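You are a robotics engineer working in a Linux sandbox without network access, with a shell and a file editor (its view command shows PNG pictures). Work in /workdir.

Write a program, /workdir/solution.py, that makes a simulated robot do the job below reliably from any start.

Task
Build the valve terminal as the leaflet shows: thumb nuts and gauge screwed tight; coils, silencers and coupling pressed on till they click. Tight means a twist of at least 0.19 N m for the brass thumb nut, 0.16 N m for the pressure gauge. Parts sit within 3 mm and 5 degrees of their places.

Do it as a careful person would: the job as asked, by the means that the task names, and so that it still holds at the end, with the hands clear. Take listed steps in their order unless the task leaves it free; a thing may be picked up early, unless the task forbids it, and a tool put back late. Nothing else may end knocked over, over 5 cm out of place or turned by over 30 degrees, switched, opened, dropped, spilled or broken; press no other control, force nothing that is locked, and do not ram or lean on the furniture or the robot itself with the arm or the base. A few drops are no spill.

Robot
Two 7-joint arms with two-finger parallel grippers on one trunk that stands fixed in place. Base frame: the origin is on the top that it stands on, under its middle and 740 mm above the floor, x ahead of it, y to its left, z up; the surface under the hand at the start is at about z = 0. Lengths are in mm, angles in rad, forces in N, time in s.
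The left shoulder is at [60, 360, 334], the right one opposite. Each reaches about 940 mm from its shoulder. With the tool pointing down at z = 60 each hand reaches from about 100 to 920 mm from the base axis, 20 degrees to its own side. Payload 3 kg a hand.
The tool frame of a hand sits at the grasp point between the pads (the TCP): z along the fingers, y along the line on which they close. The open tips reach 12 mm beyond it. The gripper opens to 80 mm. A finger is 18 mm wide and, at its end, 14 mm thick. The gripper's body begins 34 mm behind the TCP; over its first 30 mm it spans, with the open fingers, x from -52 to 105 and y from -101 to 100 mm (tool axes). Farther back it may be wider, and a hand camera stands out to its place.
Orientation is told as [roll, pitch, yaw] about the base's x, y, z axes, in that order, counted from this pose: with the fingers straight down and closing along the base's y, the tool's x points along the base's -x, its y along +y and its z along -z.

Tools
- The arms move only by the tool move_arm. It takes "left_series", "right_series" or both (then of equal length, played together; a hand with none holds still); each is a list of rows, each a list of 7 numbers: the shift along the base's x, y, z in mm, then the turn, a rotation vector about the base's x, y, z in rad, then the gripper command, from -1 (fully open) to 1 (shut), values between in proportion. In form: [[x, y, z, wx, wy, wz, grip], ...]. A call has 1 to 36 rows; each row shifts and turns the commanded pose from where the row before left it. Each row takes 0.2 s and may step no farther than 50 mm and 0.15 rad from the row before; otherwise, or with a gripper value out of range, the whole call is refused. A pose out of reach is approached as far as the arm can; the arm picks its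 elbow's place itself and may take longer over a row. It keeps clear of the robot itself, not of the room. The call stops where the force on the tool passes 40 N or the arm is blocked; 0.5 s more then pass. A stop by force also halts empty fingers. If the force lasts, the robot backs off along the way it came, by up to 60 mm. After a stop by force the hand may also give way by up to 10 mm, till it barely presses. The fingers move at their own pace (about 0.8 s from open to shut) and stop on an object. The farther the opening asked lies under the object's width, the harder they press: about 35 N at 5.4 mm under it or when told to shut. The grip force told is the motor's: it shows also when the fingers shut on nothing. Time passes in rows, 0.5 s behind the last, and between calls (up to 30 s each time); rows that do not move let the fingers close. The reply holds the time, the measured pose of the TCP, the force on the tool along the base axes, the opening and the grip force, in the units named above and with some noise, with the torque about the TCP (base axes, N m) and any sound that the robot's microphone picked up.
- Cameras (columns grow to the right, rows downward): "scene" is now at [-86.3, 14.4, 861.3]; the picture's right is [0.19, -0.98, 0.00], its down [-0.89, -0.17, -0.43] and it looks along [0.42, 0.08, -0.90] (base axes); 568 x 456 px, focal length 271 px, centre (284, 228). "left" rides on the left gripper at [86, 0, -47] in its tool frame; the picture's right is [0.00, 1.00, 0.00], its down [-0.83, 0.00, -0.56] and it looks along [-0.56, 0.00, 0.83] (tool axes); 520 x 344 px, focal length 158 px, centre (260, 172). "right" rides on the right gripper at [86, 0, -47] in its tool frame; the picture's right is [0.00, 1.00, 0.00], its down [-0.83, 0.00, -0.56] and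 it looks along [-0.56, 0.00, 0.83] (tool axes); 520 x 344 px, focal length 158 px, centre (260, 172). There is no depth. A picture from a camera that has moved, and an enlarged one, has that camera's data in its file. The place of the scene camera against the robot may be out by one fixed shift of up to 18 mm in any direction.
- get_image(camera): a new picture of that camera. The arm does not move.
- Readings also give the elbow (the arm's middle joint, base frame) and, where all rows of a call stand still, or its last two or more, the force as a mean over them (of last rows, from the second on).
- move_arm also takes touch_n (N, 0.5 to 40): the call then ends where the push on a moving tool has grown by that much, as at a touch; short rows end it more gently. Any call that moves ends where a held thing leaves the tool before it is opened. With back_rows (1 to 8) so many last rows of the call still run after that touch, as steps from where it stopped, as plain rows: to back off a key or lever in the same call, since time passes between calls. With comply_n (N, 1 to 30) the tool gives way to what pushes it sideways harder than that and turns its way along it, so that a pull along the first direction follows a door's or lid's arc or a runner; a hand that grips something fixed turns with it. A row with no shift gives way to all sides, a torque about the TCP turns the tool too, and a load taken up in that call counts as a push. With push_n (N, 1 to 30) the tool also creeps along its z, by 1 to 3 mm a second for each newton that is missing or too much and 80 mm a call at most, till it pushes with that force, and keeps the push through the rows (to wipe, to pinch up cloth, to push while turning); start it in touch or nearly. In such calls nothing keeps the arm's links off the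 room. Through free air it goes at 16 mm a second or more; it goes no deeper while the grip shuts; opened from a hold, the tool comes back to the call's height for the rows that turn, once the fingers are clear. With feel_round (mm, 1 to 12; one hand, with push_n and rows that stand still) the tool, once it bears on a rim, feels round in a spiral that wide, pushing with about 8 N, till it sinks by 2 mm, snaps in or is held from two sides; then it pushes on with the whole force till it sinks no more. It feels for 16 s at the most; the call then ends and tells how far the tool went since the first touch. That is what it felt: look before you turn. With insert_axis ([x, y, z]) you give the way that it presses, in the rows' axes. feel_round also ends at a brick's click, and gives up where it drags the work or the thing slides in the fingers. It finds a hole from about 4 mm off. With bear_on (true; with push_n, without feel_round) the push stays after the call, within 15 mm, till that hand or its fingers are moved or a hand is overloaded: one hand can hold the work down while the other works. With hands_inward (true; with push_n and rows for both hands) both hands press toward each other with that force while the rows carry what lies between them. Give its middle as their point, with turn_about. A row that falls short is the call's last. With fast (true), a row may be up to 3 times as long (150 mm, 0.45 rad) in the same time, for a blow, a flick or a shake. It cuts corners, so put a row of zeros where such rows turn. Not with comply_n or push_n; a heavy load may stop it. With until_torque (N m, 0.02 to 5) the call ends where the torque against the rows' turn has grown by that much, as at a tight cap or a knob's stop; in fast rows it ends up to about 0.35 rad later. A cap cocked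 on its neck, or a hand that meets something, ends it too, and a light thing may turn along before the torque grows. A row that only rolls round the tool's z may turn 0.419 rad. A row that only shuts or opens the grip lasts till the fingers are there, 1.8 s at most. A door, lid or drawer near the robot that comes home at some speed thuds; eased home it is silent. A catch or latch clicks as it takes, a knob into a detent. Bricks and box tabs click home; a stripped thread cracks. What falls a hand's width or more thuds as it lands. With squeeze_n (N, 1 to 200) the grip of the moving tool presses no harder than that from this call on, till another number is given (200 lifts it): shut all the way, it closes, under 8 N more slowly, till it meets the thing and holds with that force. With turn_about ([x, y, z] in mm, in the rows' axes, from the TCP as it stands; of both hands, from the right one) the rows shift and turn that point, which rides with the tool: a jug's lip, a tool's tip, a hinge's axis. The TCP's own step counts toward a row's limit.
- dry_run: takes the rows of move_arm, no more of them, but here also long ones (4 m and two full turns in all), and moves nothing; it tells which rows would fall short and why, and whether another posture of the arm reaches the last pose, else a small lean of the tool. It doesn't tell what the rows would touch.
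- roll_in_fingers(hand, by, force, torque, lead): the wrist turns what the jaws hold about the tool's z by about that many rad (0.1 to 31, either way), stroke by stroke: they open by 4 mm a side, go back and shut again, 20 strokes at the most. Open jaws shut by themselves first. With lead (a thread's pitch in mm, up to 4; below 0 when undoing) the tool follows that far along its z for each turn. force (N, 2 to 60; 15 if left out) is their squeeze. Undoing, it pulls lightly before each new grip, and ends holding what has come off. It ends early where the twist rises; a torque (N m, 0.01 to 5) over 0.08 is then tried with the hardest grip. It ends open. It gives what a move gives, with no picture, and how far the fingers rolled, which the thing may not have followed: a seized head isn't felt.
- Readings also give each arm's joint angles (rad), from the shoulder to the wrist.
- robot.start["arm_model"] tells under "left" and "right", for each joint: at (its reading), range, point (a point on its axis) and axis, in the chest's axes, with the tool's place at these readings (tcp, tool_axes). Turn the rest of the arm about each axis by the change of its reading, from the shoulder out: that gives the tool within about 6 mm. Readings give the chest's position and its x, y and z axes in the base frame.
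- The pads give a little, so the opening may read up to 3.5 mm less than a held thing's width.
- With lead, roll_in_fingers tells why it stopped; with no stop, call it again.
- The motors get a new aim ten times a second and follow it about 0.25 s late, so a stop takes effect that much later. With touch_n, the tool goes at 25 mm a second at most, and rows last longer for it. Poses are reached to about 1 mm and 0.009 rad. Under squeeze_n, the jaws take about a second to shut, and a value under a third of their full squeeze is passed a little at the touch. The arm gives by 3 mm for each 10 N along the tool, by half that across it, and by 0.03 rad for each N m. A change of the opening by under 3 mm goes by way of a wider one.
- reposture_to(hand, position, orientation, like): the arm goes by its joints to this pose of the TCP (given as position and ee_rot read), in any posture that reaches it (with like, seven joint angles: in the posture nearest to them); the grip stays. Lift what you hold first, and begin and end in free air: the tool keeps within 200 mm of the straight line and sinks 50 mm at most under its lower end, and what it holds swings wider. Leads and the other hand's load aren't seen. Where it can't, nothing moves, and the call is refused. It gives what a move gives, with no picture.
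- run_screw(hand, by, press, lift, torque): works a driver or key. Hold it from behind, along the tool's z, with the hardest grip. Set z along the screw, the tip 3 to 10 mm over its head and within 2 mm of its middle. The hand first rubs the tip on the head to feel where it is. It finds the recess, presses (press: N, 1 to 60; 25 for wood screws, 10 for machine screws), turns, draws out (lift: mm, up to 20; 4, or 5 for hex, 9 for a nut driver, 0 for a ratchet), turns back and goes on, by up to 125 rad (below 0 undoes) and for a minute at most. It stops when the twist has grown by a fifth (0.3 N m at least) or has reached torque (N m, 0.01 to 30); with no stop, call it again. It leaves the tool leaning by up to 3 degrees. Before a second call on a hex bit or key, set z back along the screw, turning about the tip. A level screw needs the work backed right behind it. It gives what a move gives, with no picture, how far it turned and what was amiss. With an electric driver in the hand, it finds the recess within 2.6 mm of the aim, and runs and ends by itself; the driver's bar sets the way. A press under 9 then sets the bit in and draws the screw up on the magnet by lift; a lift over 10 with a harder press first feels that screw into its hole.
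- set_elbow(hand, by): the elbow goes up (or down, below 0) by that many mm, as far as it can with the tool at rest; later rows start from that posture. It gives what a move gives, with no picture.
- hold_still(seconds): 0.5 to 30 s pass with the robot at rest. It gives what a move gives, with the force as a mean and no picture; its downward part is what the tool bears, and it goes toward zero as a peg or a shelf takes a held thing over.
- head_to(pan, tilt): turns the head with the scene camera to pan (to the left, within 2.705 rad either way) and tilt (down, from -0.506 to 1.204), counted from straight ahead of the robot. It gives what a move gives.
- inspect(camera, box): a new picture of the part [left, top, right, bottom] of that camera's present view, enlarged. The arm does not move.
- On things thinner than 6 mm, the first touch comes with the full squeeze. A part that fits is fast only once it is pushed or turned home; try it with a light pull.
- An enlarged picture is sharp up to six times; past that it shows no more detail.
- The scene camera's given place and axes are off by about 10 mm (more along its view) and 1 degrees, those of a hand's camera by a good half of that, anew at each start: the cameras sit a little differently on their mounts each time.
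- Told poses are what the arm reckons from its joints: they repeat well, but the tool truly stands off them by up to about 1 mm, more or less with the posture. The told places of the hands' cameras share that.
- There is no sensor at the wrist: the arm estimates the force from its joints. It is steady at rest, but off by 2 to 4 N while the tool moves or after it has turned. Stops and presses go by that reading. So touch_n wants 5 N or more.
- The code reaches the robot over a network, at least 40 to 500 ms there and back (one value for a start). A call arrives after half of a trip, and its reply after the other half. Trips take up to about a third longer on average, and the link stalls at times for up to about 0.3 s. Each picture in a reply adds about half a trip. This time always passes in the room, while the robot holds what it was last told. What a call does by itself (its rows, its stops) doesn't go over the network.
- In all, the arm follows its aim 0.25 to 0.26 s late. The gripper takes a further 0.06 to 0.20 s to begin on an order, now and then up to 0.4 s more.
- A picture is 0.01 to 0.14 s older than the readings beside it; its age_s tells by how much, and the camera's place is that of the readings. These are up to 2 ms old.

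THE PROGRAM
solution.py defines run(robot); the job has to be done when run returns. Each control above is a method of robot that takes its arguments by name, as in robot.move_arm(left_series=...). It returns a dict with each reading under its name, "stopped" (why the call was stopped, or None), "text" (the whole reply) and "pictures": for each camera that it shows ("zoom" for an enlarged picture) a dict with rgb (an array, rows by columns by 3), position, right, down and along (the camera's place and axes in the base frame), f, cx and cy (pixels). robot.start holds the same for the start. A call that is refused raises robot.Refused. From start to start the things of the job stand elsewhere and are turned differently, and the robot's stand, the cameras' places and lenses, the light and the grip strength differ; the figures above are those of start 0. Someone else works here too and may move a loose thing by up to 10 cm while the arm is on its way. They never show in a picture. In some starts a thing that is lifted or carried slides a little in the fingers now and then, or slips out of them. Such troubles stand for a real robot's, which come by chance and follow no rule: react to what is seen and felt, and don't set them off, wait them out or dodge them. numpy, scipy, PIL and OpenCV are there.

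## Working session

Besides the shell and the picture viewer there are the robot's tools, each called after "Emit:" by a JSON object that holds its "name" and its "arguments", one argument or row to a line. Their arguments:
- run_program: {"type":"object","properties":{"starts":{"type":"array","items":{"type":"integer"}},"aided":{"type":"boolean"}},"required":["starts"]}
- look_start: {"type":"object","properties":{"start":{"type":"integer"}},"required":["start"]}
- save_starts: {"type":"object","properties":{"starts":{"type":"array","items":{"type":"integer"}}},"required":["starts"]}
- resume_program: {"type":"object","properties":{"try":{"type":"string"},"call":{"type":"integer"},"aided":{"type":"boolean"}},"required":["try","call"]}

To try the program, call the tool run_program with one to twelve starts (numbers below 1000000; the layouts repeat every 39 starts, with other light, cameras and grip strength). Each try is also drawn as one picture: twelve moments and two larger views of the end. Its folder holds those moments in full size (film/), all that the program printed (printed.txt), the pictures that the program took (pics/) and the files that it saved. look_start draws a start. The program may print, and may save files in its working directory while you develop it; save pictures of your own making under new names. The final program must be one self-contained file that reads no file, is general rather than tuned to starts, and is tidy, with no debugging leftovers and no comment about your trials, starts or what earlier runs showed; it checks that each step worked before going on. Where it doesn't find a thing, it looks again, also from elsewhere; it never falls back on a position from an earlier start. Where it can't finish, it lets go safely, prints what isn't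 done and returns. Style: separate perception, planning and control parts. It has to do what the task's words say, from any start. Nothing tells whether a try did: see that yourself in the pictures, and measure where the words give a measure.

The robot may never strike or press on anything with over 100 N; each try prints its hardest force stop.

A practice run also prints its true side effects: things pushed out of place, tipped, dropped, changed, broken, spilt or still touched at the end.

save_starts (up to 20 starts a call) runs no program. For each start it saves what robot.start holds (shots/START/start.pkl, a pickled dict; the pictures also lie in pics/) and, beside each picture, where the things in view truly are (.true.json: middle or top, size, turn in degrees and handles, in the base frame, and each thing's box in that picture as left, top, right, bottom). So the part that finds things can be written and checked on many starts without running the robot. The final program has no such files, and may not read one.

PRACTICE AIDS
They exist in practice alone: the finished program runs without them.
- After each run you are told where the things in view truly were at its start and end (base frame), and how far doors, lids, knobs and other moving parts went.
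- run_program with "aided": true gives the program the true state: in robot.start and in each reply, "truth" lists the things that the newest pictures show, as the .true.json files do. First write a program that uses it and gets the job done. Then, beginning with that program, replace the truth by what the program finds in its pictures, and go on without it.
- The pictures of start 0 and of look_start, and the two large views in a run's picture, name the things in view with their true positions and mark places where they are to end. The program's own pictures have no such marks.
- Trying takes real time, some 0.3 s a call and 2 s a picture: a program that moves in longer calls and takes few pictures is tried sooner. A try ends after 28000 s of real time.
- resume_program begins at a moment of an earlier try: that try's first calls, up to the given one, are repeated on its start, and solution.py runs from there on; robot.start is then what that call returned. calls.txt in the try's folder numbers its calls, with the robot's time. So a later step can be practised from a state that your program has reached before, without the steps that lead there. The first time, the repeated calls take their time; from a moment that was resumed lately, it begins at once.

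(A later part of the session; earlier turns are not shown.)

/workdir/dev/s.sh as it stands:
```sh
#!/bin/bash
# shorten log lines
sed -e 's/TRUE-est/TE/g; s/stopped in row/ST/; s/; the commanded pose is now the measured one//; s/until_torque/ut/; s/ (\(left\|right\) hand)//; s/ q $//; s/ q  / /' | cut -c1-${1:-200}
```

Emit:
{"name": "run_program", "arguments": {
  "starts": [39,40,41,55,82,51,52,57],
  "aided": true
}}

```text
start 39: the program ran to its end; ended at 1340 s after 774 calls; force stops 3, the hardest at 40 N; side effects: none; picture: runs/032_start39/film.png
truly, at the start (base frame, mm): seal plate middle [280.0, 303.0, 12.0], turned -83.0 degrees; solenoid valve middle [216.0, 9.0, 26.0], turned -21.0 degrees; seal plate middle [274.0, 363.0, 12.0], turned -96.0 degrees; solenoid valve middle [423.0, 148.0, 26.0], turned 143.0 degrees; seal plate middle [277.0, 408.0, 12.0], turned -88.0 degrees; blanking block middle [547.0, 404.0, 14.0], turned -99.0 degrees; seal plate middle [284.0, 463.0, 12.0], turned -87.0 degrees; solenoid valve middle [398.0, 501.0, 26.0], turned -82.0 degrees; clamp bar middle [555.0, -171.0, 4.0], turned 27.0 degrees; brass thumb nut middle [461.0, 31.0, 8.0], turned -10.0 degrees; brass thumb nut middle [379.0, -118.0, 8.0], turned 164.0 degrees; valve coil middle [467.0, 251.0, 14.0], turned -45.0 degrees; valve coil middle [190.0, 92.0, 14.0], turned 84.0 degrees; valve coil middle [398.0, 354.0, 14.0], turned -144.0 degrees; pressure gauge middle [150.0, -127.0, 17.0], turned 122.0 degrees; silencer middle [95.0, -226.0, 23.0], turned 143.0 degrees
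truly, at the end (base frame, mm): seal plate middle [355.0, 166.0, 30.0], turned 90.0 degrees; solenoid valve middle [355.0, 166.0, 57.0], turned -90.0 degrees; seal plate middle [355.0, 122.0, 30.0], turned 90.0 degrees; solenoid valve middle [355.0, 122.0, 57.0], turned -90.0 degrees; seal plate middle [355.0, 78.0, 30.0], turned -90.0 degrees; blanking block middle [355.0, 78.0, 46.0], turned 90.0 degrees; seal plate middle [355.0, 34.0, 30.0], turned 90.0 degrees; solenoid valve middle [355.0, 34.0, 57.0], turned -90.0 degrees; clamp bar middle [339.0, 99.0, 64.0], turned -90.0 degrees; brass thumb nut middle [339.0, 208.0, 75.0], turned -177.0 degrees; brass thumb nut middle [339.0, -8.0, 75.0], turned -167.0 degrees; valve coil middle [369.0, 122.0, 74.0], turned -23.0 degrees; valve coil middle [369.0, 166.0, 74.0], turned 9.0 degrees; valve coil middle [369.0, 34.0, 74.0], turned -146.0 degrees; pressure gauge middle [287.0, 70.0, 38.0], turned 173.0 degrees; silencer middle [287.0, 10.0, 39.0], turned -112.0 degrees

start 40: the program ran to its end; ended at 1461 s after 857 calls; force stops 1, the hardest at 40 N; side effects: none; picture: runs/032_start40/film.png
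truly, at the start (base frame, mm): seal plate middle [287.0, 193.0, 12.0], turned -85.0 degrees; solenoid valve middle [234.0, 100.0, 26.0], turned -147.0 degrees; seal plate middle [280.0, 254.0, 12.0], turned -90.0 degrees; solenoid valve middle [410.0, 174.0, 26.0], turned 129.0 degrees; seal plate middle [277.0, 309.0, 12.0], turned -87.0 degrees; blanking block middle [510.0, 205.0, 14.0], turned 27.0 degrees; seal plate middle [280.0, 366.0, 12.0], turned -90.0 degrees; solenoid valve middle [412.0, 294.0, 26.0], turned -149.0 degrees; clamp bar middle [341.0, -162.0, 4.0], turned 180.0 degrees; brass thumb nut middle [160.0, -222.0, 8.0], turned -6.0 degrees; brass thumb nut middle [423.0, -230.0, 8.0], turned -15.0 degrees; valve coil middle [449.0, 53.0, 14.0], turned -123.0 degrees; valve coil middle [487.0, -61.0, 14.0], turned -156.0 degrees; valve coil middle [406.0, 372.0, 14.0], turned 97.0 degrees; pressure gauge middle [382.0, -290.0, 17.0], turned 161.0 degrees; silencer middle [480.0, -123.0, 23.0], turned -117.0 degrees
truly, at the end (base frame, mm): solenoid valve middle [355.0, 66.0, 57.0], turned -90.0 degrees; solenoid valve middle [355.0, -66.0, 57.0], turned -90.0 degrees; seal plate middle [355.0, -22.0, 30.0], turned 90.0 degrees; blanking block middle [355.0, -22.0, 46.0], turned 90.0 degrees; seal plate middle [355.0, -66.0, 30.0], turned -90.0 degrees; solenoid valve middle [355.0, 22.0, 57.0], turned -89.0 degrees; clamp bar middle [339.0, 0.0, 64.0], turned 90.0 degrees; brass thumb nut middle [339.0, -108.0, 75.0], turned 15.0 degrees; brass thumb nut middle [339.0, 108.0, 75.0], turned -44.0 degrees; valve coil middle [449.0, 53.0, 14.0], turned -123.0 degrees; valve coil middle [487.0, -61.0, 14.0], turned -156.0 degrees; valve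 coil middle [406.0, 372.0, 14.0], turned 97.0 degrees; pressure gauge middle [382.0, -290.0, 17.0], turned 161.0 degrees; silencer middle [480.0, -123.0, 23.0], turned -117.0 degrees; silencer middle [301.0, -274.0, 23.0], turned 50.0 degrees; hose coupling middle [180.0, -24.0, 17.0], turned -179.0 degrees
tween(self.aim, goal, 4), touch_n=8)
    ~~~~~~~~~~~^^^^^^^^^^^^^^^^^^^^^^^^^^^^^^^^^^^^^^^
  File "solution.py", line 1645, in follow
    reply = self.play(chunk, **options)
  File "solution.py", line 1636, in play
    reply = self.read(self.robot.move_arm(**{self.side + "_series": self.rows(tools, openings)}, **options))
                      ~~~~~~~~~~~~~~~~~~~^^^^^^^^^^^^^^^^^^^^^^^^^^^^^^^^^^^^^^^^^^^^^^^^^^^^^^^^^^^^^^^^^^
  File "solution.py", line 2227, in g
    if s.t > s.limit: raise SystemError('dev limit')
                      ^^^^^^^^^^^^^^^^^^^^^^^^^^^^^^
SystemError: dev limit

start 41: the program ran to its end; ended at 1423 s after 734 calls; force stops 3, the hardest at 40 N; side effects: none; picture: runs/032_start41/film.png
truly, at the start (base frame, mm): seal plate middle [280.0, 198.0, 12.0], turned -90.0 degrees; solenoid valve middle [368.0, 211.0, 26.0], turned 25.0 degrees; seal plate middle [280.0, 260.0, 12.0], turned -84.0 degrees; solenoid valve middle [559.0, 295.0, 26.0], turned 149.0 degrees; seal plate middle [276.0, 317.0, 12.0], turned -91.0 degrees; blanking block middle [538.0, 183.0, 14.0], turned 168.0 degrees; seal plate middle [275.0, 360.0, 12.0], turned -87.0 degrees; solenoid valve middle [401.0, 436.0, 26.0], turned 11.0 degrees; clamp bar middle [174.0, -146.0, 4.0], turned -100.0 degrees; brass thumb nut middle [390.0, -204.0, 8.0], turned -140.0 degrees; brass thumb nut middle [438.0, 75.0, 8.0], turned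 157.0 degrees; valve coil middle [217.0, 206.0, 14.0], turned 83.0 degrees; valve coil middle [462.0, 217.0, 14.0], turned -156.0 degrees; valve coil middle [457.0, 353.0, 14.0], turned -29.0 degrees; pressure gauge middle [221.0, -160.0, 17.0], turned 72.0 degrees; silencer middle [303.0, -311.0, 23.0], turned -36.0 degrees
truly, at the end (base frame, mm): seal plate middle [355.0, -66.0, 30.0], turned -90.0 degrees; solenoid valve middle [355.0, 66.0, 57.0], turned -90.0 degrees; solenoid valve middle [355.0, -66.0, 57.0], turned -90.0 degrees; blanking block middle [355.0, -22.0, 46.0], turned 90.0 degrees; seal plate middle [355.0, -22.0, 30.0], turned 90.0 degrees; solenoid valve middle [355.0, 22.0, 57.0], turned -91.0 degrees; clamp bar middle [339.0, -1.0, 64.0], turned -90.0 degrees; brass thumb nut middle [339.0, 108.0, 75.0], turned 80.0 degrees; brass thumb nut middle [339.0, -108.0, 75.0], turned -130.0 degrees; valve coil middle [369.0, -66.0, 74.0], turned 38.0 degrees; valve coil middle [369.0, 66.0, 74.0], turned 145.0 degrees; valve coil middle [369.0, 22.0, 74.0], turned -74.0 degrees; pressure gauge middle [287.0, -30.0, 38.0], turned 125.0 degrees; silencer middle [287.0, -90.0, 39.0], turned -7.0 degrees; silencer middle [287.0, 90.0, 39.0], turned 95.0 degrees; hose coupling middle [287.0, 30.0, 33.0], turned -74.0 degrees

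start 55: the program ran to its end; ended at 1603 s after 815 calls; force stops 1, the hardest at 40 N; side effects: none; picture: runs/032_start55/film.png
truly, at the start (base frame, mm): seal plate middle [224.0, 154.0, 12.0], turned -88.0 degrees; solenoid valve middle [385.0, -41.0, 26.0], turned 77.0 degrees; seal plate middle [229.0, 212.0, 12.0], turned -82.0 degrees; solenoid valve middle [100.0, -4.0, 26.0], turned -79.0 degrees; seal plate middle [232.0, 271.0, 12.0], turned -94.0 degrees; blanking block middle [-6.0, 157.0, 14.0], turned -65.0 degrees; seal plate middle [223.0, 315.0, 12.0], turned -94.0 degrees; solenoid valve middle [325.0, 166.0, 26.0], turned 128.0 degrees; clamp bar middle [367.0, -365.0, 4.0], turned 144.0 degrees; brass thumb nut middle [394.0, -149.0, 8.0], turned -174.0 degrees; brass thumb nut middle [78.0, -207.0, 8.0], turned 84.0 degrees; valve coil middle [459.0, 232.0, 14.0], turned 168.0 degrees; valve coil middle [42.0, 215.0, 14.0], turned 13.0 degrees; valve coil middle [117.0, 75.0, 14.0], turned -153.0 degrees; silencer middle [197.0, -130.0, 23.0], turned -116.0 degrees; silencer middle [393.0, -225.0, 23.0], turned 166.0 degrees
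truly, at the end (base frame, mm): solenoid valve middle [305.0, -28.0, 57.0], turned -90.0 degrees; solenoid valve middle [305.0, -116.0, 57.0], turned -89.0 degrees; seal plate middle [305.0, -72.0, 30.0], turned -90.0 degrees; blanking block middle [305.0, -72.0, 46.0], turned 90.0 degrees; seal plate middle [305.0, -116.0, 30.0], turned 89.0 degrees; solenoid valve middle [305.0, 16.0, 57.0], turned -90.0 degrees; clamp bar middle [289.0, -50.0, 64.0], turned 90.0 degrees; brass thumb nut middle [289.0, 58.0, 75.0], turned 20.0 degrees; brass thumb nut middle [289.0, -158.0, 75.0], turned 125.0 degrees; valve coil middle [319.0, 16.0, 74.0], turned -177.0 degrees; valve coil middle [319.0, -116.0, 74.0], turned 105.0 degrees; valve coil middle [319.0, -28.0, 74.0], turned 72.0 degrees; pressure gauge middle [237.0, -80.0, 38.0], turned 43.0 degrees; silencer middle [237.0, -140.0, 39.0], turned -139.0 degrees; silencer middle [237.0, 40.0, 39.0], turned 173.0 degrees; hose coupling middle [237.0, -20.0, 33.0], turned 32.0 degrees

start 82: the program ran to its end; ended at 1712 s after 1097 calls; force stops 6, the hardest at 40 N; side effects: none; picture: runs/032_start82/film.png
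truly, at the start (base frame, mm): seal plate middle [235.0, 102.0, 12.0], turned -91.0 degrees; solenoid valve middle [497.0, 207.0, 26.0], turned 179.0 degrees; seal plate middle [229.0, 146.0, 12.0], turned -93.0 degrees; solenoid valve middle [337.0, 269.0, 26.0], turned -52.0 degrees; seal plate middle [225.0, 215.0, 12.0], turned -88.0 degrees; blanking block middle [318.0, 135.0, 14.0], turned -87.0 degrees; seal plate middle [230.0, 266.0, 12.0], turned -90.0 degrees; solenoid valve middle [390.0, 86.0, 26.0], turned -175.0 degrees; clamp bar middle [404.0, -295.0, 4.0], turned -94.0 degrees; brass thumb nut middle [42.0, -241.0, 8.0], turned -73.0 degrees; brass thumb nut middle [382.0, -120.0, 8.0], turned -122.0 degrees; valve coil middle [369.0, 3.0, 14.0], turned -121.0 degrees; valve coil middle [114.0, 62.0, 14.0], turned -169.0 degrees; valve coil middle [454.0, -200.0, 14.0], turned -163.0 degrees; pressure gauge middle [331.0, -299.0, 17.0], turned -59.0 degrees; silencer middle [192.0, 19.0, 23.0], turned 121.0 degrees
truly, at the end (base frame, mm): solenoid valve middle [305.0, -78.0, 57.0], turned -90.0 degrees; solenoid valve middle [305.0, -166.0, 57.0], turned -90.0 degrees; blanking block middle [305.0, -122.0, 46.0], turned -90.0 degrees; solenoid valve middle [305.0, -34.0, 57.0], turned -90.0 degrees; clamp bar middle [289.0, -101.0, 64.0], turned 90.0 degrees; brass thumb nut middle [289.0, -208.0, 75.0], turned -117.0 degrees; brass thumb nut middle [289.0, 8.0, 75.0], turned 172.0 degrees; valve coil middle [319.0, -78.0, 74.0], turned -8.0 degrees; valve coil middle [319.0, -166.0, 74.0], turned -64.0 degrees; valve coil middle [319.0, -34.0, 74.0], turned -134.0 degrees; pressure gauge middle [237.0, -130.0, 38.0], turned 8.0 degrees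; silencer middle [192.0, 19.0, 23.0], turned 121.0 degrees; silencer middle [274.0, -338.0, 23.0], turned -46.0 degrees; hose coupling middle [155.0, -272.0, 17.0], turned 171.0 degrees; valve leaflet middle [605.0, -117.0, 133.0], turned -91.0 degrees
^^^^^^^^^^^^^^^^^
  File "solution.py", line 1753, in hop
    reply = self.read(self.robot.reposture_to(hand=self.side, position=tool[:3, 3].tolist(),
                      ~~~~~~~~~~~~~~~~~~~~~~~^^^^^^^^^^^^^^^^^^^^^^^^^^^^^^^^^^^^^^^^^^^^^^^
                                              orientation=angles.tolist(), like=end.tolist()))
                                              ^^^^^^^^^^^^^^^^^^^^^^^^^^^^^^^^^^^^^^^^^^^^^^^
  File "solution.py", line 2227, in g
    if s.t > s.limit: raise SystemError('dev limit')
                      ^^^^^^^^^^^^^^^^^^^^^^^^^^^^^^
SystemError: dev limit

start 51: the program ran to its end; ended at 1197 s after 709 calls; force stops 0; side effects: vt nut0 is still touched; picture: runs/032_start51/film.png
truly, at the start (base frame, mm): seal plate middle [289.0, 4.0, 12.0], turned -90.0 degrees; solenoid valve middle [491.0, -54.0, 26.0], turned -25.0 degrees; seal plate middle [280.0, 54.0, 12.0], turned -90.0 degrees; solenoid valve middle [488.0, -244.0, 26.0], turned 170.0 degrees; seal plate middle [274.0, 119.0, 12.0], turned -90.0 degrees; blanking block middle [101.0, 192.0, 14.0], turned 93.0 degrees; seal plate middle [284.0, 168.0, 12.0], turned -85.0 degrees; solenoid valve middle [425.0, -184.0, 26.0], turned 151.0 degrees; clamp bar middle [412.0, -560.0, 4.0], turned -86.0 degrees; brass thumb nut middle [417.0, -381.0, 8.0], turned 26.0 degrees; valve coil middle [526.0, 17.0, 14.0], turned -42.0 degrees; valve coil middle [490.0, -151.0, 14.0], turned -163.0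 degrees; valve coil middle [121.0, 5.0, 14.0], turned -91.0 degrees; pressure gauge middle [501.0, -470.0, 17.0], turned -31.0 degrees; silencer middle [238.0, -144.0, 23.0], turned -58.0 degrees; silencer middle [243.0, -203.0, 23.0], turned -1.0 degrees
truly, at the end (base frame, mm): solenoid valve middle [355.0, -178.0, 58.0], turned -90.0 degrees; solenoid valve middle [355.0, -266.0, 58.0], turned -90.0 degrees; blanking block middle [355.0, -222.0, 46.0], turned 90.0 degrees; solenoid valve middle [355.0, -134.0, 58.0], turned -90.0 degrees; clamp bar middle [339.0, -200.0, 64.0], turned 90.0 degrees; brass thumb nut middle [339.0, -308.0, 76.0], turned 41.0 degrees; brass thumb nut middle [339.0, -92.0, 76.0], turned 175.0 degrees; valve coil middle [526.0, 17.0, 14.0], turned -42.0 degrees; valve coil middle [490.0, -151.0, 14.0], turned -163.0 degrees; valve coil middle [121.0, 5.0, 14.0], turned -91.0 degrees; pressure gauge middle [501.0, -470.0, 17.0], turned -31.0 degrees; silencer middle [238.0, -144.0, 23.0], turned -58.0 degrees; silencer middle [243.0, -203.0, 23.0], turned -1.0 degrees; valve leaflet middle [654.0, -250.0, 133.0], turned -91.0 degrees
^^^^^^^^^^^^^^^^
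  File "solution.py", line 1714, in screw
    self.check(self.play(self.rolled(-angle, sink))["stopped"])
               ~~~~~~~~~^^^^^^^^^^^^^^^^^^^^^^^^^^^
  File "solution.py", line 1636, in play
    reply = self.read(self.robot.move_arm(**{self.side + "_series": self.rows(tools, openings)}, **options))
                      ~~~~~~~~~~~~~~~~~~~^^^^^^^^^^^^^^^^^^^^^^^^^^^^^^^^^^^^^^^^^^^^^^^^^^^^^^^^^^^^^^^^^^
  File "solution.py", line 2227, in g
    if s.t > s.limit: raise SystemError('dev limit')
                      ^^^^^^^^^^^^^^^^^^^^^^^^^^^^^^
SystemError: dev limit

start 52: the program ran to its end; ended at 2146 s after 1153 calls; force stops 9, the hardest at 40 N; side effects: none; picture: runs/032_start52/film.png
truly, at the start (base frame, mm): seal plate middle [283.0, 104.0, 12.0], turned -92.0 degrees; solenoid valve middle [556.0, 234.0, 26.0], turned -54.0 degrees; seal plate middle [282.0, 167.0, 12.0], turned -83.0 degrees; solenoid valve middle [350.0, 282.0, 26.0], turned 152.0 degrees; seal plate middle [276.0, 214.0, 12.0], turned -85.0 degrees; blanking block middle [118.0, 182.0, 14.0], turned -19.0 degrees; seal plate middle [280.0, 266.0, 12.0], turned -90.0 degrees; solenoid valve middle [446.0, 57.0, 26.0], turned 29.0 degrees; clamp bar middle [486.0, -450.0, 4.0], turned 157.0 degrees; brass thumb nut middle [494.0, -187.0, 8.0], turned -163.0 degrees; brass thumb nut middle [97.0, -246.0, 8.0], turned -161.0 degrees; valve coil middle [142.0, -19.0, 14.0], turned -161.0 degrees; valve coil middle [88.0, 102.0, 14.0], turned 81.0 degrees; valve coil middle [98.0, 46.0, 14.0], turned -118.0 degrees; pressure gauge middle [599.0, -360.0, 17.0], turned -60.0 degrees; silencer middle [448.0, -317.0, 23.0], turned 112.0 degrees
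truly, at the end (base frame, mm): solenoid valve middle [355.0, -166.0, 57.0], turned -90.0 degrees; solenoid valve middle [355.0, -34.0, 57.0], turned -90.0 degrees; blanking block middle [355.0, -122.0, 46.0], turned -90.0 degrees; solenoid valve middle [355.0, -78.0, 57.0], turned -90.0 degrees; clamp bar middle [339.0, -100.0, 64.0], turned -90.0 degrees; brass thumb nut middle [339.0, 8.0, 75.0], turned 152.0 degrees; brass thumb nut middle [339.0, -208.0, 75.0], turned 146.0 degrees; valve coil middle [369.0, -34.0, 74.0], turned -11.0 degrees; valve coil middle [369.0, -78.0, 74.0], turned -99.0 degrees; valve coil middle [369.0, -166.0, 74.0], turned 62.0 degrees; pressure gauge middle [287.0, -130.0, 38.0], turned -130.0 degrees; silencer middle [287.0, -10.0, 39.0], turned 89.0 degrees; silencer middle [287.0, -190.0, 39.0], turned 12.0 degrees; hose coupling middle [287.0, -70.0, 33.0], turned 168.0 degrees

start 57: the program ran to its end; ended at 1767 s after 872 calls; force stops 1, the hardest at 40 N; side effects: none; picture: runs/032_start57/film.png
truly, at the start (base frame, mm): seal plate middle [280.0, 294.0, 12.0], turned -85.0 degrees; solenoid valve middle [403.0, 370.0, 26.0], turned 54.0 degrees; seal plate middle [279.0, 351.0, 12.0], turned -88.0 degrees; solenoid valve middle [432.0, 14.0, 26.0], turned 38.0 degrees; seal plate middle [287.0, 404.0, 12.0], turned -90.0 degrees; blanking block middle [504.0, 515.0, 14.0], turned -90.0 degrees; seal plate middle [277.0, 461.0, 12.0], turned -78.0 degrees; solenoid valve middle [482.0, 429.0, 26.0], turned 137.0 degrees; clamp bar middle [373.0, -313.0, 4.0], turned -2.0 degrees; brass thumb nut middle [487.0, 128.0, 8.0], turned -54.0 degrees; brass thumb nut middle [401.0,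 -89.0, 8.0], turned -89.0 degrees; valve coil middle [240.0, 89.0, 14.0], turned 50.0 degrees; valve coil middle [214.0, 212.0, 14.0], turned -32.0 degrees; valve coil middle [384.0, 482.0, 14.0], turned -113.0 degrees; pressure gauge middle [169.0, 133.0, 17.0], turned -141.0 degrees; silencer middle [350.0, -106.0, 23.0], turned -17.0 degrees
truly, at the end (base frame, mm): solenoid valve middle [355.0, 166.0, 57.0], turned -90.0 degrees; seal plate middle [355.0, 122.0, 30.0], turned -89.0 degrees; solenoid valve middle [355.0, 34.0, 57.0], turned -90.0 degrees; seal plate middle [355.0, 34.0, 30.0], turned 90.0 degrees; blanking block middle [355.0, 78.0, 46.0], turned 90.0 degrees; seal plate middle [355.0, 78.0, 30.0], turned -90.0 degrees; solenoid valve middle [355.0, 122.0, 57.0], turned -90.0 degrees; clamp bar middle [339.0, 100.0, 64.0], turned -90.0 degrees; brass thumb nut middle [339.0, -8.0, 75.0], turned -41.0 degrees; brass thumb nut middle [339.0, 208.0, 75.0], turned -101.0 degrees; valve coil middle [369.0, 166.0, 74.0], turned 49.0 degrees; valve coil middle [369.0, 34.0, 74.0], turned -75.0 degrees; valve coil middle [369.0, 122.0, 74.0], turned -174.0 degrees; pressure gauge middle [287.0, 70.0, 38.0], turned 145.0 degrees; silencer middle [287.0, 190.0, 39.0], turned -38.0 degrees; silencer middle [287.0, 10.0, 39.0], turned 5.0 degrees
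```

```bash
cd /workdir && cat dev/sum.sh dev/r.sh && dev/sum.sh 032
```

```text
#!/bin/bash
# sum.sh RUN : mishaps and force stops per start
for f in /workdir/runs/$1*/out.txt; do echo "--- $(basename $(dirname $f)) $(tail -1 $f | cut -c1-60) refused $(grep -c REFUSED $f)"
awk '/^==/{s=$3} /^trying again|^giving up|Error|leant on/{sub(/trying again: (the )?/,""); if (/leant on/) $0="LEANT"; print "  " NR " s" s " " substr($0,1,80)} /passed its limit/&&/^  #/{print "  " NR " s" s " FORCE STOP"}' $f | uniq -f1 | head -${2:-12}; done
#!/bin/bash
sed -e "s/'//g; s/reposture_to {hand: \([lr]\)[a-z]*, position: /RP \1 /; s/, orientation: [^]]*\], like://; s/F \[[^]]*\] T [-0-9.]* //; s/ it found no way there; nothing moved//; s/\(\.[0-9]\)[0-9]\([],]\)/\1\2/g" | /workdir/dev/s.sh ${1:-170}
--- 032_start39 END t1340 real 2043 cpu 103 refused 0
  148 s0 FORCE STOP
  255 s3 FORCE STOP
  567 s11 twist on the thumb nut does not rise to 0.19 N m
  836 s15 FORCE STOP
  837 s15 left arm was stopped: stopped in row 3 (left hand): the force on the tool passed
--- 032_start40 END t1461 real 2751 cpu 93 refused 0
  597 s11 twist on the thumb nut does not rise to 0.19 N m
  944 s11 FORCE STOP
  945 s11 right arm was stopped: stopped in row 3 (right hand): the force on the tool pass
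  996 s11 twist on the thumb nut does not rise to 0.19 N m
  1040 s11     if s.t > s.limit: raise SystemError('dev limit')
  1042 s11 SystemError: dev limit
--- 032_start41 END t1423 real 2078 cpu 88 refused 1
  543 s11 twist on the thumb nut does not rise to 0.19 N m
  754 s15 FORCE STOP
  755 s15 left arm was stopped: stopped in row 3 (left hand): the force on the tool passed
  768 s15 FORCE STOP
  769 s15 left arm was stopped: stopped in row 3 (left hand): the force on the tool passed
  792 s15 FORCE STOP
  793 s15 right arm was stopped: stopped in row 3 (right hand): the force on the tool pass
--- 032_start51 END t1197 real 2223 cpu 83 refused 0
  474 s10 right arm was stopped: stopped (right hand): the held thing left the tool; the c
  627 s11 twist on the thumb nut does not rise to 0.19 N m
  833 s11 right arm finds no way to [ 338. -307.  114.]
  887 s11     if s.t > s.limit: raise SystemError('dev limit')
  889 s11 SystemError: dev limit
--- 032_start52 END t2146 real 3194 cpu 422 refused 0
  258 s4 right arm was stopped: stopped in row 5 (right hand): the held thing left the to
  318 s5 left arm was stopped: stopped in row 5 (left hand): the held thing left the tool
  393 s5 left arm was stopped: stopped in row 3 (left hand): the held thing left the tool
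  497 s6 right arm finds no way to [117. 181. 124.]
  533 s6 blanking block is not where it was seen
  1128 s15 FORCE STOP
  1129 s15 left arm was stopped: stopped in row 3 (left hand): the force on the tool passed
  1145 s15 FORCE STOP
  1146 s15 left arm was stopped: stopped in row 3 (left hand): the force on the tool passed
  1166 s15 FORCE STOP
  1167 s15 right arm was stopped: stopped in row 3 (right hand): the force on the tool pass
  1177 s15 FORCE STOP
--- 032_start55 END t1603 real 2421 cpu 165 refused 1
  153 s1 FORCE STOP
--- 032_start57 END t1767 real 2712 cpu 244 refused 2
  571 s11 twist on the thumb nut does not rise to 0.19 N m
  735 s14 right arm was stopped: stopped in row 5 (right hand): the held thing left the to
  790 s14 right arm was stopped: stopped (right hand): the held thing left the tool; the c
  881 s14 pressure gauge stays 2.9 mm short of its seat
  891 s14 pressure gauge stays 3.6 mm short of its seat
  892 s14 FORCE STOP
  900 s14 right arm was stopped: stopped in row 4 (right hand): the force on the tool chan
--- 032_start82 END t1712 real 2366 cpu 198 refused 154
  106 s0 thumb nut is not where it was seen
  174 s1 FORCE STOP
  201 s2 FORCE STOP
  751 s15 FORCE STOP
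  752 s15 left arm was stopped: stopped in row 4 (left hand): the force on the tool passed
  760 s15 right arm finds no way to [ 236. -130.  114.]
  776 s15 FORCE STOP
  777 s15 left arm was stopped: stopped in row 2 (left hand): the force on the tool passed
  787 s15 FORCE STOP
  788 s15 left arm was stopped: stopped in row 3 (left hand): the force on the tool passed
  797 s15 right arm finds no way to [ 236. -130.  114.]
  812 s15 FORCE STOP
```

```bash
cd /workdir && cat dev/s.sh; sed -n 510,600p runs/032_start39/out.txt | cut -c1-200 | sed 's/  */ /g'
```

```text
#!/bin/bash
# shorten log lines
sed -e 's/TRUE-est/TE/g; s/stopped in row/ST/; s/; the commanded pose is now the measured one//; s/until_torque/ut/; s/ (\(left\|right\) hand)//; s/ q $//; s/ q  / /' | cut -c1-${1:-200}
 #394 t668 {right: 11} [340.3, -9.1, 88.1] [0.004, -0.004, -0.632] F [7.1, -2.4, 1.5] T -0.21 o 24.1 q [1.6, 0.3, -0.6, 2.6, 0.4, 0.4, 1.2]
 #395 t672 {right: 14} [337.8, -9.2, 87.9] [0.004, 0.0, -2.515] F [-2.1, 1.8, -0.5] T -0.16 o 23.4 q [0.8, 0.2, 0.1, 2.6, -0.1, 0.4, -2.8]
 #396 t675 {right: 11} [340.4, -9.0, 87.7] [0.004, -0.003, -0.632] F [7.3, -3.2, 0.2] T -0.41 o 23.4 q [1.6, 0.3, -0.6, 2.6, 0.4, 0.4, 1.2]
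 #397 t680 {right: 14} [337.9, -9.2, 87.3] [0.002, -0.004, -2.513] F [-2.7, -0.4, -1.5] T -0.08 o 23.8 q [0.8, 0.2, 0.1, 2.6, -0.1, 0.4, -2.8]
 #398 t683 {right: 11} [340.6, -9.1, 86.9] [0.002, -0.003, -0.632] F [8.1, -3.7, 0.2] T -0.17 o 23.8 q [1.6, 0.3, -0.6, 2.6, 0.4, 0.4, 1.2]
 #399 t688 {right: 14} [337.6, -9.4, 86.6] [0.005, 0.0, -2.512] F [-1.7, -0.6, -1.1] T -0.17 o 23.8 q [0.8, 0.2, 0.1, 2.6, -0.1, 0.4, -2.8]
 #400 t690 {right: 11} [340.6, -9.4, 86.0] [0.005, -0.003, -0.63] F [7.9, -2.9, 1.7] T -0.34 o 23.8 q [1.6, 0.3, -0.6, 2.6, 0.4, 0.4, 1.2]
 #401 t695 {right: 14} [338.0, -9.1, 85.4] [-0.002, 0.002, -2.512] F [-2.0, -0.4, 0.8] T -0.13 o 23.4 q [0.7, 0.2, 0.1, 2.6, -0.1, 0.4, -2.8]
 #402 t698 {right: 11} [340.3, -9.2, 85.2] [0.002, -0.004, -0.635] F [10.0, -4.4, -0.7] T -0.24 o 23.4 q [1.6, 0.3, -0.6, 2.5, 0.4, 0.4, 1.2]
 #403 t703 {right: 14} [337.8, -9.0, 85.1] [0.002, 0.0, -2.51] F [-0.7, 0.7, 0.7] T -0.23 o 24.1 q [0.7, 0.2, 0.1, 2.6, -0.1, 0.4, -2.8]
 #404 t706 {right: 11} [340.3, -9.3, 84.9] [0.002, -0.005, -0.631] F [8.3, -4.3, -0.5] T -0.24 o 24.1 q [1.6, 0.3, -0.6, 2.5, 0.4, 0.4, 1.2]
 #405 t711 {right: 14} [337.9, -9.3, 84.0] [-0.002, 0.0, -2.511] F [-0.4, 2.2, -1.4] T -0.1 o 23.4 q [0.7, 0.2, 0.2, 2.6, -0.1, 0.4, -2.8]
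 #406 t714 {right: 11} [340.5, -9.1, 83.8] [0.003, -0.002, -0.633] F [9.1, -5.4, -1.2] T -0.32 o 23.4 q [1.6, 0.3, -0.6, 2.6, 0.4, 0.4, 1.2]
 #407 t719 {right: 14} [337.8, -9.3, 83.3] [0.005, 0.0, -2.517] F [-0.5, 1.0, -1.8] T -0.12 o 23.8 q [0.7, 0.2, 0.2, 2.6, -0.1, 0.4, -2.8]
 #408 t722 {right: 11} [340.3, -9.5, 83.0] [0.0, -0.004, -0.632] F [7.9, -1.2, -1.4] T -0.13 o 23.8 q [1.5, 0.3, -0.6, 2.5, 0.4, 0.4, 1.2]
 #409 t726 {right: 14} [337.4, -9.5, 82.8] [0.002, 0.0, -2.513] F [-1.6, 1.3, -1.4] T -0.16 o 23.8 q [0.7, 0.2, 0.2, 2.6, -0.1, 0.3, -2.8]
 #410 t729 {right: 10} [338.1, -8.4, 82.9] [0.003, 0.0, 0.01] F [2.0, 1.0, 0.4] T -0.04 o 23.4 q [1.4, 0.3, -0.4, 2.6, 0.3, 0.4, 0.7]
 #411 t734 {right: 13} [337.9, -9.1, 82.4] [-0.002, -0.004, -2.513] F [-0.3, -0.2, 0.0] T -0.04 o 23.8 q [0.7, 0.2, 0.2, 2.6, -0.1, 0.4, -2.8]
 #412 t735 {right: 2, until_torque: 0.24} [338.1, -8.8, 82.5] [-0.002, -0.003, -2.658] F [-0.4, 0.3, -0.6] T -0.2 o 23.4 q stopped in row 2 (right hand): the torque grew by the amount asked; the co
 #413 t736 {right: 3} [338.2, -7.4, 82.8] [-0.002, -0.004, 2.436] F [-0.4, 2.4, 2.0] T 0.25 o 23.8 q 
 #414 t740 {right: 7} [338.1, -8.9, 83.7] [0.002, 0.0, -2.503] F [0.0, 2.9, -0.4] T 0.01 o 23.8 q 
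 #415 t741 {right: 2, until_torque: 0.24} [337.8, -8.8, 83.7] [0.0, -0.002, -2.683] F [-3.0, 2.4, -0.2] T 0.09 o 23.4 q 
 #416 t742 {right: 3} [339.3, -8.2, 84.2] [-0.002, -0.004, 2.398] F [-1.2, 3.9, -1.7] T 0.22 o 24.1 q 
 #417 t746 {right: 7} [338.0, -9.0, 83.9] [0.005, 0.0, -2.505] F [-2.6, 2.0, -1.5] T -0.12 o 23.8 q 
 #418 t747 {right: 2, until_torque: 0.24} [338.3, -8.6, 83.8] [0.002, -0.002, -2.649] F [0.8, 2.0, 0.7] T -0.23 o 23.4 q stopped in row 2 (right hand): the torque grew by the amount asked; the comm
 #419 t748 {right: 3} [338.3, -7.9, 83.9] [0.0, -0.001, 2.453] F [1.3, 1.8, 2.0] T 0.51 o 23.8 q 
 #420 t751 {right: 7} [337.6, -9.4, 83.7] [0.002, 0.0, -2.506] F [-1.3, -0.3, 3.4] T 0.05 o 23.8 q 
 #421 t752 {right: 2, until_torque: 0.24} [337.6, -9.1, 83.7] [-0.002, -0.002, -2.669] F [-0.6, 1.5, 0.0] T 0.03 o 23.4 q stopped in row 2 (right hand): the torque grew by the amount asked; the com
 #422 t754 {right: 3} [338.4, -7.5, 84.0] [-0.003, -0.004, 2.43] F [0.7, 5.1, -2.4] T 0.18 o 23.8 q 
 #423 t757 {right: 7} [338.8, -8.8, 84.0] [0.0, -0.002, -2.505] F [-2.3, 3.8, -0.1] T -0.18 o 23.8 q 
 #424 t758 {right: 2, until_torque: 0.24} [338.4, -9.0, 83.9] [0.0, -0.002, -2.642] F [0.0, 1.9, -1.4] T -0.23 o 23.4 q stopped in row 2 (right hand): the torque grew by the amount asked; the comma
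 #425 t759 {right: 3} [338.3, -7.5, 84.1] [-0.004, -0.003, 2.454] F [2.1, 3.1, -0.4] T 0.38 o 23.8 q 
 #426 t763 {right: 7} [337.9, -9.3, 83.9] [0.0, -0.002, -2.503] F [0.0, 0.0, 0.7] T 0.37 o 23.8 q 
 #427 t764 {right: 2, until_torque: 0.24} [337.7, -9.1, 83.9] [0.0, -0.002, -2.683] F [0.4, -0.1, 0.6] T -0.39 o 23.4 q stopped in row 2 (right hand): the torque grew by the amount asked; the comma
 #428 t765 {right: 3} [337.9, -7.5, 84.1] [-0.003, -0.004, 2.421] F [0.8, 6.1, 0.3] T 0.25 o 23.8 q 
 #429 t769 {right: 7} [338.0, -9.2, 83.0] [0.0, 0.0, -2.5] F [0.1, -1.1, 0.3] T -0.11 o 23.8 q 
 #430 t770 {right: 2, until_torque: 0.24} [337.9, -9.1, 83.0] [-0.002, 0.0, -2.679] F [-2.5, 0.9, 0.4] T 0.12 o 23.4 q stopped in row 2 (right hand): the torque grew by the amount asked; the comman
 #431 t771 {right: 3} [338.7, -8.1, 83.2] [-0.004, -0.004, 2.414] F [0.4, 3.6, 0.3] T 0.33 o 23.8 q 
 #432 t774 {right: 7} [338.4, -8.9, 83.9] [0.0, 0.0, -2.51] F [-1.6, 0.7, 1.1] T 0.08 o 23.8 q 
 #433 t775 {right: 2, until_torque: 0.24} [338.2, -8.8, 83.9] [0.0, -0.002, -2.691] F [-4.8, 2.0, 1.2] T 0.14 o 23.4 q 
 #434 t776 {right: 3} [339.2, -8.7, 83.9] [0.0, -0.002, 2.391] F [-1.2, 8.7, -1.0] T 0.35 o 23.8 q 
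 #435 t779 {right: 7} [338.6, -8.5, 83.2] [0.0, 0.0, -2.504] F [-3.0, 2.4, 0.6] T -0.11 o 23.8 q 
 #436 t780 {right: 2, until_torque: 0.24} [338.6, -8.5, 83.1] [-0.002, -0.002, -2.564] F [-0.8, 1.8, -0.4] T -0.3 o 23.4 q stopped in row 2 (right hand): the torque grew by the amount asked; the co
 #437 t782 {right: 3} [339.1, -8.0, 83.2] [-0.002, -0.003, 2.541] F [2.5, 2.5, 0.0] T 0.31 o 23.4 q 
 #438 t785 {right: 7} [338.2, -8.8, 84.0] [0.002, 0.002, -2.496] F [-0.4, 2.6, 0.3] T 0.01 o 23.8 q 
 #439 t786 {right: 2, until_torque: 0.24} [337.5, -9.0, 84.2] [-0.002, 0.002, -2.639] F [-0.5, 2.2, 1.1] T -0.02 o 23.4 q stopped in row 2 (right hand): the torque grew by the amount asked; the com
 #440 t787 {right: 3} [337.9, -7.8, 84.3] [-0.005, -0.002, 2.461] F [3.1, 6.7, 1.5] T 0.31 o 23.8 q 
 #441 t791 {right: 7} [337.7, -9.2, 83.1] [0.0, 0.004, -2.497] F [0.4, 0.7, 0.6] T -0.08 o 23.8 q 
 #442 t792 {right: 2, until_torque: 0.24} [337.8, -8.9, 83.0] [-0.002, 0.002, -2.611] F [-1.3, 3.0, -0.6] T -0.19 o 23.4 q stopped in row 2 (right hand): the torque grew by the amount asked; the co
 #443 t794 {right: 3} [338.4, -7.7, 83.3] [-0.003, -0.002, 2.487] F [0.4, 10.2, 0.3] T 0.43 o 23.8 q 
 #444 t797 {right: 7} [337.8, -9.3, 83.4] [0.0, 0.005, -2.503] F [-3.4, 6.1, -1.4] T 0.25 o 23.8 q 
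 #445 t798 {right: 2, until_torque: 0.24} [337.7, -9.1, 83.3] [-0.002, 0.005, -2.632] F [0.4, 0.1, 1.9] T -0.3 o 23.4 q stopped in row 2 (right hand): the torque grew by the amount asked; the comma
 #446 t799 {right: 3} [337.7, -7.5, 83.4] [-0.004, 0.0, 2.464] F [1.7, 3.5, 1.7] T 0.41 o 23.8 q 
 #447 t801 {right: 1} [337.6, -7.5, 83.3] [-0.002, 0.0, 2.461] F [0.1, -2.5, 2.1] T -0.06 o 32.5 q 
 #448 t802 {right: 3} [337.3, -9.8, 114.0] [-0.004, 0.0, 2.461] F [-1.1, -1.8, 1.7] T 0.0 o 32.5 q 
 #449 inspect right [164, 144, 338, 259]
fit_seated: nut(338.7,-9.4,68.0 y-0.1 t0.0 m1.00) -> nut(338.9,-9.7,68.1 y-0.1 t0.0 m0.95) TRUE-est [ 0.3 1.4 -0.5] y-167.0 t0 
trying again: the twist on the thumb nut does not rise to 0.19 N m
 #450 t804 {right: 1} [337.3, -9.6, 113.8] [-0.002, 0.0, 2.463] F [-1.0, -2.0, 1.7] T -0.01 o 32.5 q 
stroke: left [339.2,-8.0,83.5 h36 l0] o32.5 a4.4 c2.5 
 #451 t806 reposture_to {hand: right, position: [177.22, 13.28, 103.59], orientation: [0.23, 0.07, 2.63], like: [0.78, 0.13, 0.47, 2.59, -0.12, 0.68, -1.26]} [177.8, 13.3, 103.7] [0.234, 0.068, 2.625
 #452 t809 reposture_to {hand: right, position: [438.06, -202.15, 183.21], orientation: [0.19, 0.1, 1.24], like: [-0.08, -0.06, 0.46, 2.53, 0.1, 0.88, -0.92]} [438.2, -202.2, 183.0] [0.197, 0.101, 1.
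 #453 t811 reposture_to {hand: right, position: [440.92, -527.15, 269.17], orientation: [0.22, 0.07, -0.09], like: [-0.94, -0.26, 0.45, 2.47, 0.32, 1.09, -0.59]} [440.1, -527.8, 269.5] [0.224, 0.07, 
 #454 t814 reposture_to {hand: right, position: [221.6, -739.43, 359.98], orientation: [0.34, 0.07, -1.33], like: [-1.81, -0.45, 0.44, 2.41, 0.54, 1.29, -0.26]} [221.4, -738.8, 360.0] [0.34, 0.07, -1
 #455 t816 reposture_to {hand: right, position: [-232.84, -698.16, 324.54], orientation: [-0.0, 0.01, -2.3], like: [-2.6, -0.3, 0.3, 2.4, 0.1, 1.04, -0.06]} [-233.3, -697.6, 324.1] [0.004, 0.007, -2.
 #456 t819 reposture_to {hand: left, position: [-81.98, 751.24, 202.5], orientation: [-0.5, 0.18, 1.69], like: [-2.43, 0.0, 0.35, 2.41, 0.44, 1.13, -0.61]} [-82.9, 751.6, 203.6] [-0.506, 0.182, 1.685
 #457 t821 reposture_to {hand: left, position: [202.46, 761.51, 173.62], orientation: [-0.25, 0.3, 1.44], like: [-1.59, 0.04, 0.27, 2.44, 0.33, 0.96, -0.07]} [202.2, 760.9, 174.2] [-0.244, 0.307, 1.4
 #458 t825 reposture_to {hand: left, position: [438.0, 580.46, 149.32], orientation: [-0.03, 0.25, 1.21], like: [-0.75, 0.08, 0.18, 2.47, 0.22, 0.79, 0.47]} [438.0, 581.1, 149.7] [-0.028, 0.253, 1.21
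 #459 t827 reposture_to {hand: left, position: [501.88, 275.54, 129.53], orientation: [0.05, 0.11, 0.93], like: [0.08, 0.13, 0.09, 2.5, 0.11, 0.62, 1.01]} [501.2, 275.2, 130.0] [0.054, 0.108, 0.936] 
 #460 t829 reposture_to {hand: left, position: [339.05, -7.74, 113.96], orientation: [-0.0, 0.0, 0.63], like: [0.92, 0.17, 0.0, 2.53, -0.0, 0.45, 1.55]} [339.0, -7.7, 114.1] [0.0, 0.002, 0.633] F [-1
 #461 dry ok
 #462 t831 {left: 1} [338.8, -7.8, 114.0] [0.0, 0.002, 0.625] F [-1.7, -1.8, 0.7] T -0.48 o 32.5 q 
 #463 t832 {left: 1} [339.1, -8.3, 99.6] [0.0, 0.002, 0.625] F [-2.3, -1.7, -0.2] T -0.41 o 32.5 q 
 #464 t833 {left: 4, touch_n: 8} [338.9, -7.9, 83.5] [0.0, 0.002, 0.625] F [-1.1, -1.5, -0.4] T -0.18 o 32.5 q 
 #465 t835 {left: 4} [338.9, -7.8, 83.2] [0.0, 0.002, 0.625] F [-0.6, -0.2, 0.3] T -0.28 o 23.8 q 
 #466 t836 {left: 2, until_torque: 0.24} [339.0, -7.7, 83.2] [0.0, -0.004, 0.539] F [0.3, -2.0, -1.0] T -0.17 o 23.4 q stopped in row 2 (left hand): the torque grew by the amount asked; the command
 #467 t838 {left: 3} [339.1, -7.5, 83.2] [0.0, -0.001, -0.64] F [2.3, 1.2, -1.8] T 0.82 o 23.4 q 
 #468 t840 {left: 7} [338.9, -7.6, 83.0] [0.002, -0.002, 0.642] F [-3.0, 5.5, 3.0] T 0.06 o 23.8 q 
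 #469 t842 {left: 2, until_torque: 0.24} [339.2, -7.5, 83.2] [0.002, -0.002, 0.529] F [-0.4, -2.9, -0.4] T -0.24 o 23.4 q stopped in row 2 (left hand): the torque grew by the amount asked; the comm
 #470 t843 {left: 3} [339.4, -7.7, 83.3] [0.002, -0.004, -0.649] F [-0.5, 0.8, 1.7] T 0.71 o 23.8 q 
 #471 t846 {left: 7} [339.1, -7.6, 83.6] [0.002, -0.002, 0.642] F [-4.5, 2.1, 0.1] T -0.06 o 23.8 q 
 #472 t847 {left: 2, until_torque: 0.24} [339.0, -7.6, 83.6] [0.002, -0.002, 0.499] F [1.2, 1.5, 1.2] T -0.17 o 23.4 q stopped in row 2 (left hand): the torque grew by the amount asked; the command
 #473 t849 {left: 3} [339.4, -7.4, 83.6] [0.002, -0.003, -0.681] F [3.4, 2.2, -2.4] T 0.67 o 23.8 q 
 #474 t852 {left: 7} [339.3, -7.5, 83.1] [0.002, -0.001, 0.644] F [-0.5, 4.1, 2.2] T 0.07 o 23.8 q 
 #475 t853 {left: 2, until_torque: 0.24} [338.7, -7.8, 83.1] [0.003, -0.002, 0.505] F [-2.0, 3.0, -0.7] T -0.3 o 23.4 q stopped in row 2 (left hand): the torque grew by the amount asked; the comman
 #476 t854 {left: 3} [339.3, -7.3, 83.1] [0.002, -0.002, -0.677] F [-0.7, 4.9, -0.4] T 0.44 o 23.8 q 
 #477 t857 {left: 7} [339.2, -7.6, 83.5] [0.002, -0.002, 0.642] F [-3.9, 1.5, -0.9] T -0.1 o 23.8 q 
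 #478 t858 {left: 2, until_torque: 0.24} [339.4, -7.4, 83.5] [0.0, 0.005, 0.468] F [-0.4, 4.3, 2.2] T -0.09 o 23.4 q stopped in row 2 (left hand): the torque grew by the amount asked; the commanded
 #479 t860 {left: 3} [339.2, -7.2, 83.5] [0.0, 0.003, -0.717] F [2.8, 3.1, 0.4] T 0.65 o 23.8 q 
 #480 t863 {left: 7} [339.2, -7.6, 83.7] [-0.002, 0.0, 0.639] F [3.4, 2.5, 1.7] T 0.17 o 23.8 q 
 #481 t864 {left: 2, until_torque: 0.24} [338.9, -7.6, 83.7] [0.0, 0.0, 0.485] F [-1.9, 0.7, -0.6] T -0.11 o 23.4 q stopped in row 2 (left hand): the torque grew by the amount asked; the commanded 
```

```bash
cd /workdir && ls -d runs/029* runs/030* runs/031*; cat dev/x8.py | cut -c1-200; grep -l hold_still dev/x*.py; sed -n 1,60p dev/foot.py | cut -c1-220
```

```text
runs/029_start41
runs/030_start41
runs/031_start41
def experiment(robot):
    J=Job(robot)
    def yaw(arm,kind):
        robot.inspect(camera=arm.side,box=[160,110,360,300]); return _true(kind,arm.tool[:3,3])[-12:]
    def probes(arm,stroke,th,n=6,h=0):
        out=[]
        for k in range(n):
            t,s=arm.screw(.19,th,.1); out.append(f"{t:.2f}{'S' if s else '-'}"); arm.regrip(raised(stroke.tool,h),stroke.opening)
        return ' '.join(out)
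    step=J.agenda[0][1]
    stroke=J.grip_on_thread(step,2); arm=J.arm; h=2
    print('X force',robot.hold_still(seconds=.5)[arm.side+'_gripper_force'],yaw(arm,GAUGE))
    print('X loose',probes(arm,stroke,.21,14,2),yaw(arm,GAUGE))
    for k in range(5):
        a=3.6
        r=arm.play(arm.rolled(-a,min(a/6.28,h),.41 if k<3 else .2)); h=max(h-a/6.28,0)
        print('X gauge',k,yaw(arm,GAUGE))
        arm.regrip(raised(stroke.tool,h),stroke.opening)
    print('X tight',probes(arm,stroke,.21,8),yaw(arm,GAUGE))
    r=arm.read(robot.roll_in_fingers(hand=arm.side,by=4,force=60,torque=5)); arm.aim=arm.tool
    print('X roll',[l for l in r['text'].split('\n') if not l.startswith(('left','right','chest','head p','time'))],yaw(arm,GAUGE))
    arm.grip(stroke.opening); arm.rise()
    for step in STEPS[9:11]:
        stroke=J.grip_on_thread(step,0); arm=J.arm
        print('X force',robot.hold_still(seconds=.5)[arm.side+'_gripper_force'],yaw(arm,NUT))
        print('X tight',probes(arm,stroke,.24,8),yaw(arm,NUT))
        for pace in (.1,.2,.41,.41):
            r=arm.play(arm.rolled(-3.5,0,pace)); print('X nut',pace,yaw(arm,NUT)); arm.regrip(stroke.tool,stroke.opening)
        r=arm.read(robot.roll_in_fingers(hand=arm.side,by=4,force=60,torque=5)); arm.aim=arm.tool
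        print('X roll',[l for l in r['text'].split('\n') if not l.startswith(('left','right','chest','head p','time'))],yaw(arm,NUT))
        arm.grip(stroke.opening); arm.rise()
dev/x2.py
dev/x5.py
dev/x8.py

# ---- dev footer ----
import sys as _sys, time as _time, pickle as _pickle, traceback as _tb, os as _os
np.set_printoptions(precision=3, suppress=True, linewidth=200)
def _d(t):
    if t is None: return 'None'
    return f'{t.kind.name.split()[-1]}({t.pose[0,3]:.1f},{t.pose[1,3]:.1f},{t.pose[2,3]:.1f} y{np.degrees(bearing(t.pose[:3,0])):.1f} t{np.degrees(t.tilt()):.1f} m{t.match:.2f})'
def _t(T):
    return 'None' if T is None else f'[{T[0,3]:.1f},{T[1,3]:.1f},{T[2,3]:.1f} h{np.degrees(wrapped(heading_of(T))):.0f} l{-np.degrees(np.arctan2(T[2,0],-T[2,2])):.0f}]'
class _Proxy:
    def __init__(s, r, n=0): s._r, s.n, s.start, s.Refused, s.t, s.truth = r, n, r.start, r.Refused, 0, None
    limit, h = 1e9, 'right'
    def __getattr__(s, name):
        if name.startswith('_'): raise AttributeError(name)
        f = getattr(s._r, name)
        def g(**k):
            s.n += 1
            opts = {a: (len(b) if a.endswith('series') else np.round(b, 2).tolist() if isinstance(b, (list, float)) else b) for a, b in k.items() if a != 'insert_axis'}
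            try: r = f(**k)
            except s.Refused as e:
                print(f'  #{s.n} {name} {opts} REFUSED {e}', flush=True); s.n -= 1; raise
            s.t = r.get('time_s', s.t)
            if s.t > s.limit: raise SystemError('dev limit')
            if r.get('truth'): s.truth = r['truth']
            h = s.h = k.get('hand') or ('left' if 'left_series' in k else 'right' if 'right_series' in k else s.h)
            if name == 'dry_run': print(f'  #{s.n} dry', 'ok' if 'every row' in r['text'] else r['text'][:330].replace('\n', ' '), flush=True)
            elif h + '_position' in r and name != 'head_to':
                extra = [l for l in r['text'].split('\n') if not l.startswith(('left_', 'right_', 'chest', 'head pan', 'time_s', 'left joints', 'right joints', 'stops so'))]
                print(f'  #{s.n} t{s.t:.0f}', '' if name == 'move_arm' else name, str(opts).replace("'", '').replace('_series', ''), r[h + '_position'], r[h + '_ee_rot'], 'F', r[h + '_force'], 'T', r[h + '_wrist_torque']
            else: print(f'  #{s.n} {name}', *opts.values(), flush=True)
            return r
        return g
def _wrap(owner, name, show):
    f = owner[name] if isinstance(owner, dict) else getattr(owner, name)
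    def g(*a, **k):
        t = _time.process_time(); r = f(*a, **k); t = _time.process_time() - t
        if not (name in ('plan', 'drag') and not a[-2 if name == 'plan' else -1]): print(f'{name}:', show(r, *a), f'cpu{t:.1f}' if t > .5 else '', flush=True); return r
    owner.__setitem__(name, g) if isinstance(owner, dict) else setattr(owner, name, g)
_wrap(Bench, 'take_stock', lambda r, *a: _dump('stock', *a) + ' '.join(_d(t) for t in r))
_wrap(Planner, 'plan', lambda r, s, step, things, *a: f'{step.part.name} of {len(things)}: ' + (f'{r.side} cost {r.cost:.1f} {_d(r.thing)} {_t(r.pick.tool)} w{r.grasp.width} o{r.pick.opening} c{r.pick.cost:.1f}' if r els
def _true(kind, p):
    T = [t for t in (_R[0].truth or []) if 'centre' in t and kind.name.split()[-1] in t['name']]
    if not T: return ''
    t = min(T, key=lambda t: norm(np.array(t['centre']) - p))
    return f"TRUE-est {np.round(np.array(t['centre']) - p, 1)} y{t['yaw']} t{t['tilt']}"
_wrap(globals(), 'fit_load', lambda r, v, t, l: _dump('load', v, t, l) + f'{_d(l)} -> {_d(r)} ' + _true(l.kind, carried(t, r.middle)))
_wrap(globals(), 'calibrate', lambda r, v, *a: f'{np.r_[difference(np.eye(4), r[0])]} {r[1][:2,3]} {bearing(r[1][:3,0]):.4f} agree {r[2]:.2f}/{len(v)}')
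_wrap(globals(), 'find_manifold', lambda r, *a: _d(r))
_wrap(globals(), 'find_leaflet', lambda r, *a: _d(r))
_wrap(globals(), 'fit_seated', lambda r, v, t, o: _dump('seated', v, t, o) + f'{_d(t)} -> {_d(r)} ' + _true(t.kind, t.middle))
_wrap(Planner, 'drag', lambda r, *a: f'{r.side} {_t(r.pick.tool)} {r.drag}' if r else 'None')
_wrap(Planner, 'stroke', lambda r, *a: f'{r.side} {_t(r.tool)} o{r.opening} a{r.angle:.1f} c{r.cost:.1f}' if r else 'None')
_fit = fit_pose
def fit_pose(*a, **k):
    r = _fit(*a, **k); who = _sys._getframe(1).f_code.co_name
    if who not in ('best_fit', '<listcomp>', 'fit_load', 'fit_seated'): print(f'fit[{who}]: {_d(a[1])} -> {_d(r)}', _dump(who, a, k, r), _true(r.kind, r.middle), flush=True)
    return r
class _Pickler(_pickle.Pickler):
    def persistent_id(s, o):
        if isinstance(o, _Proxy): return 'robot'
```

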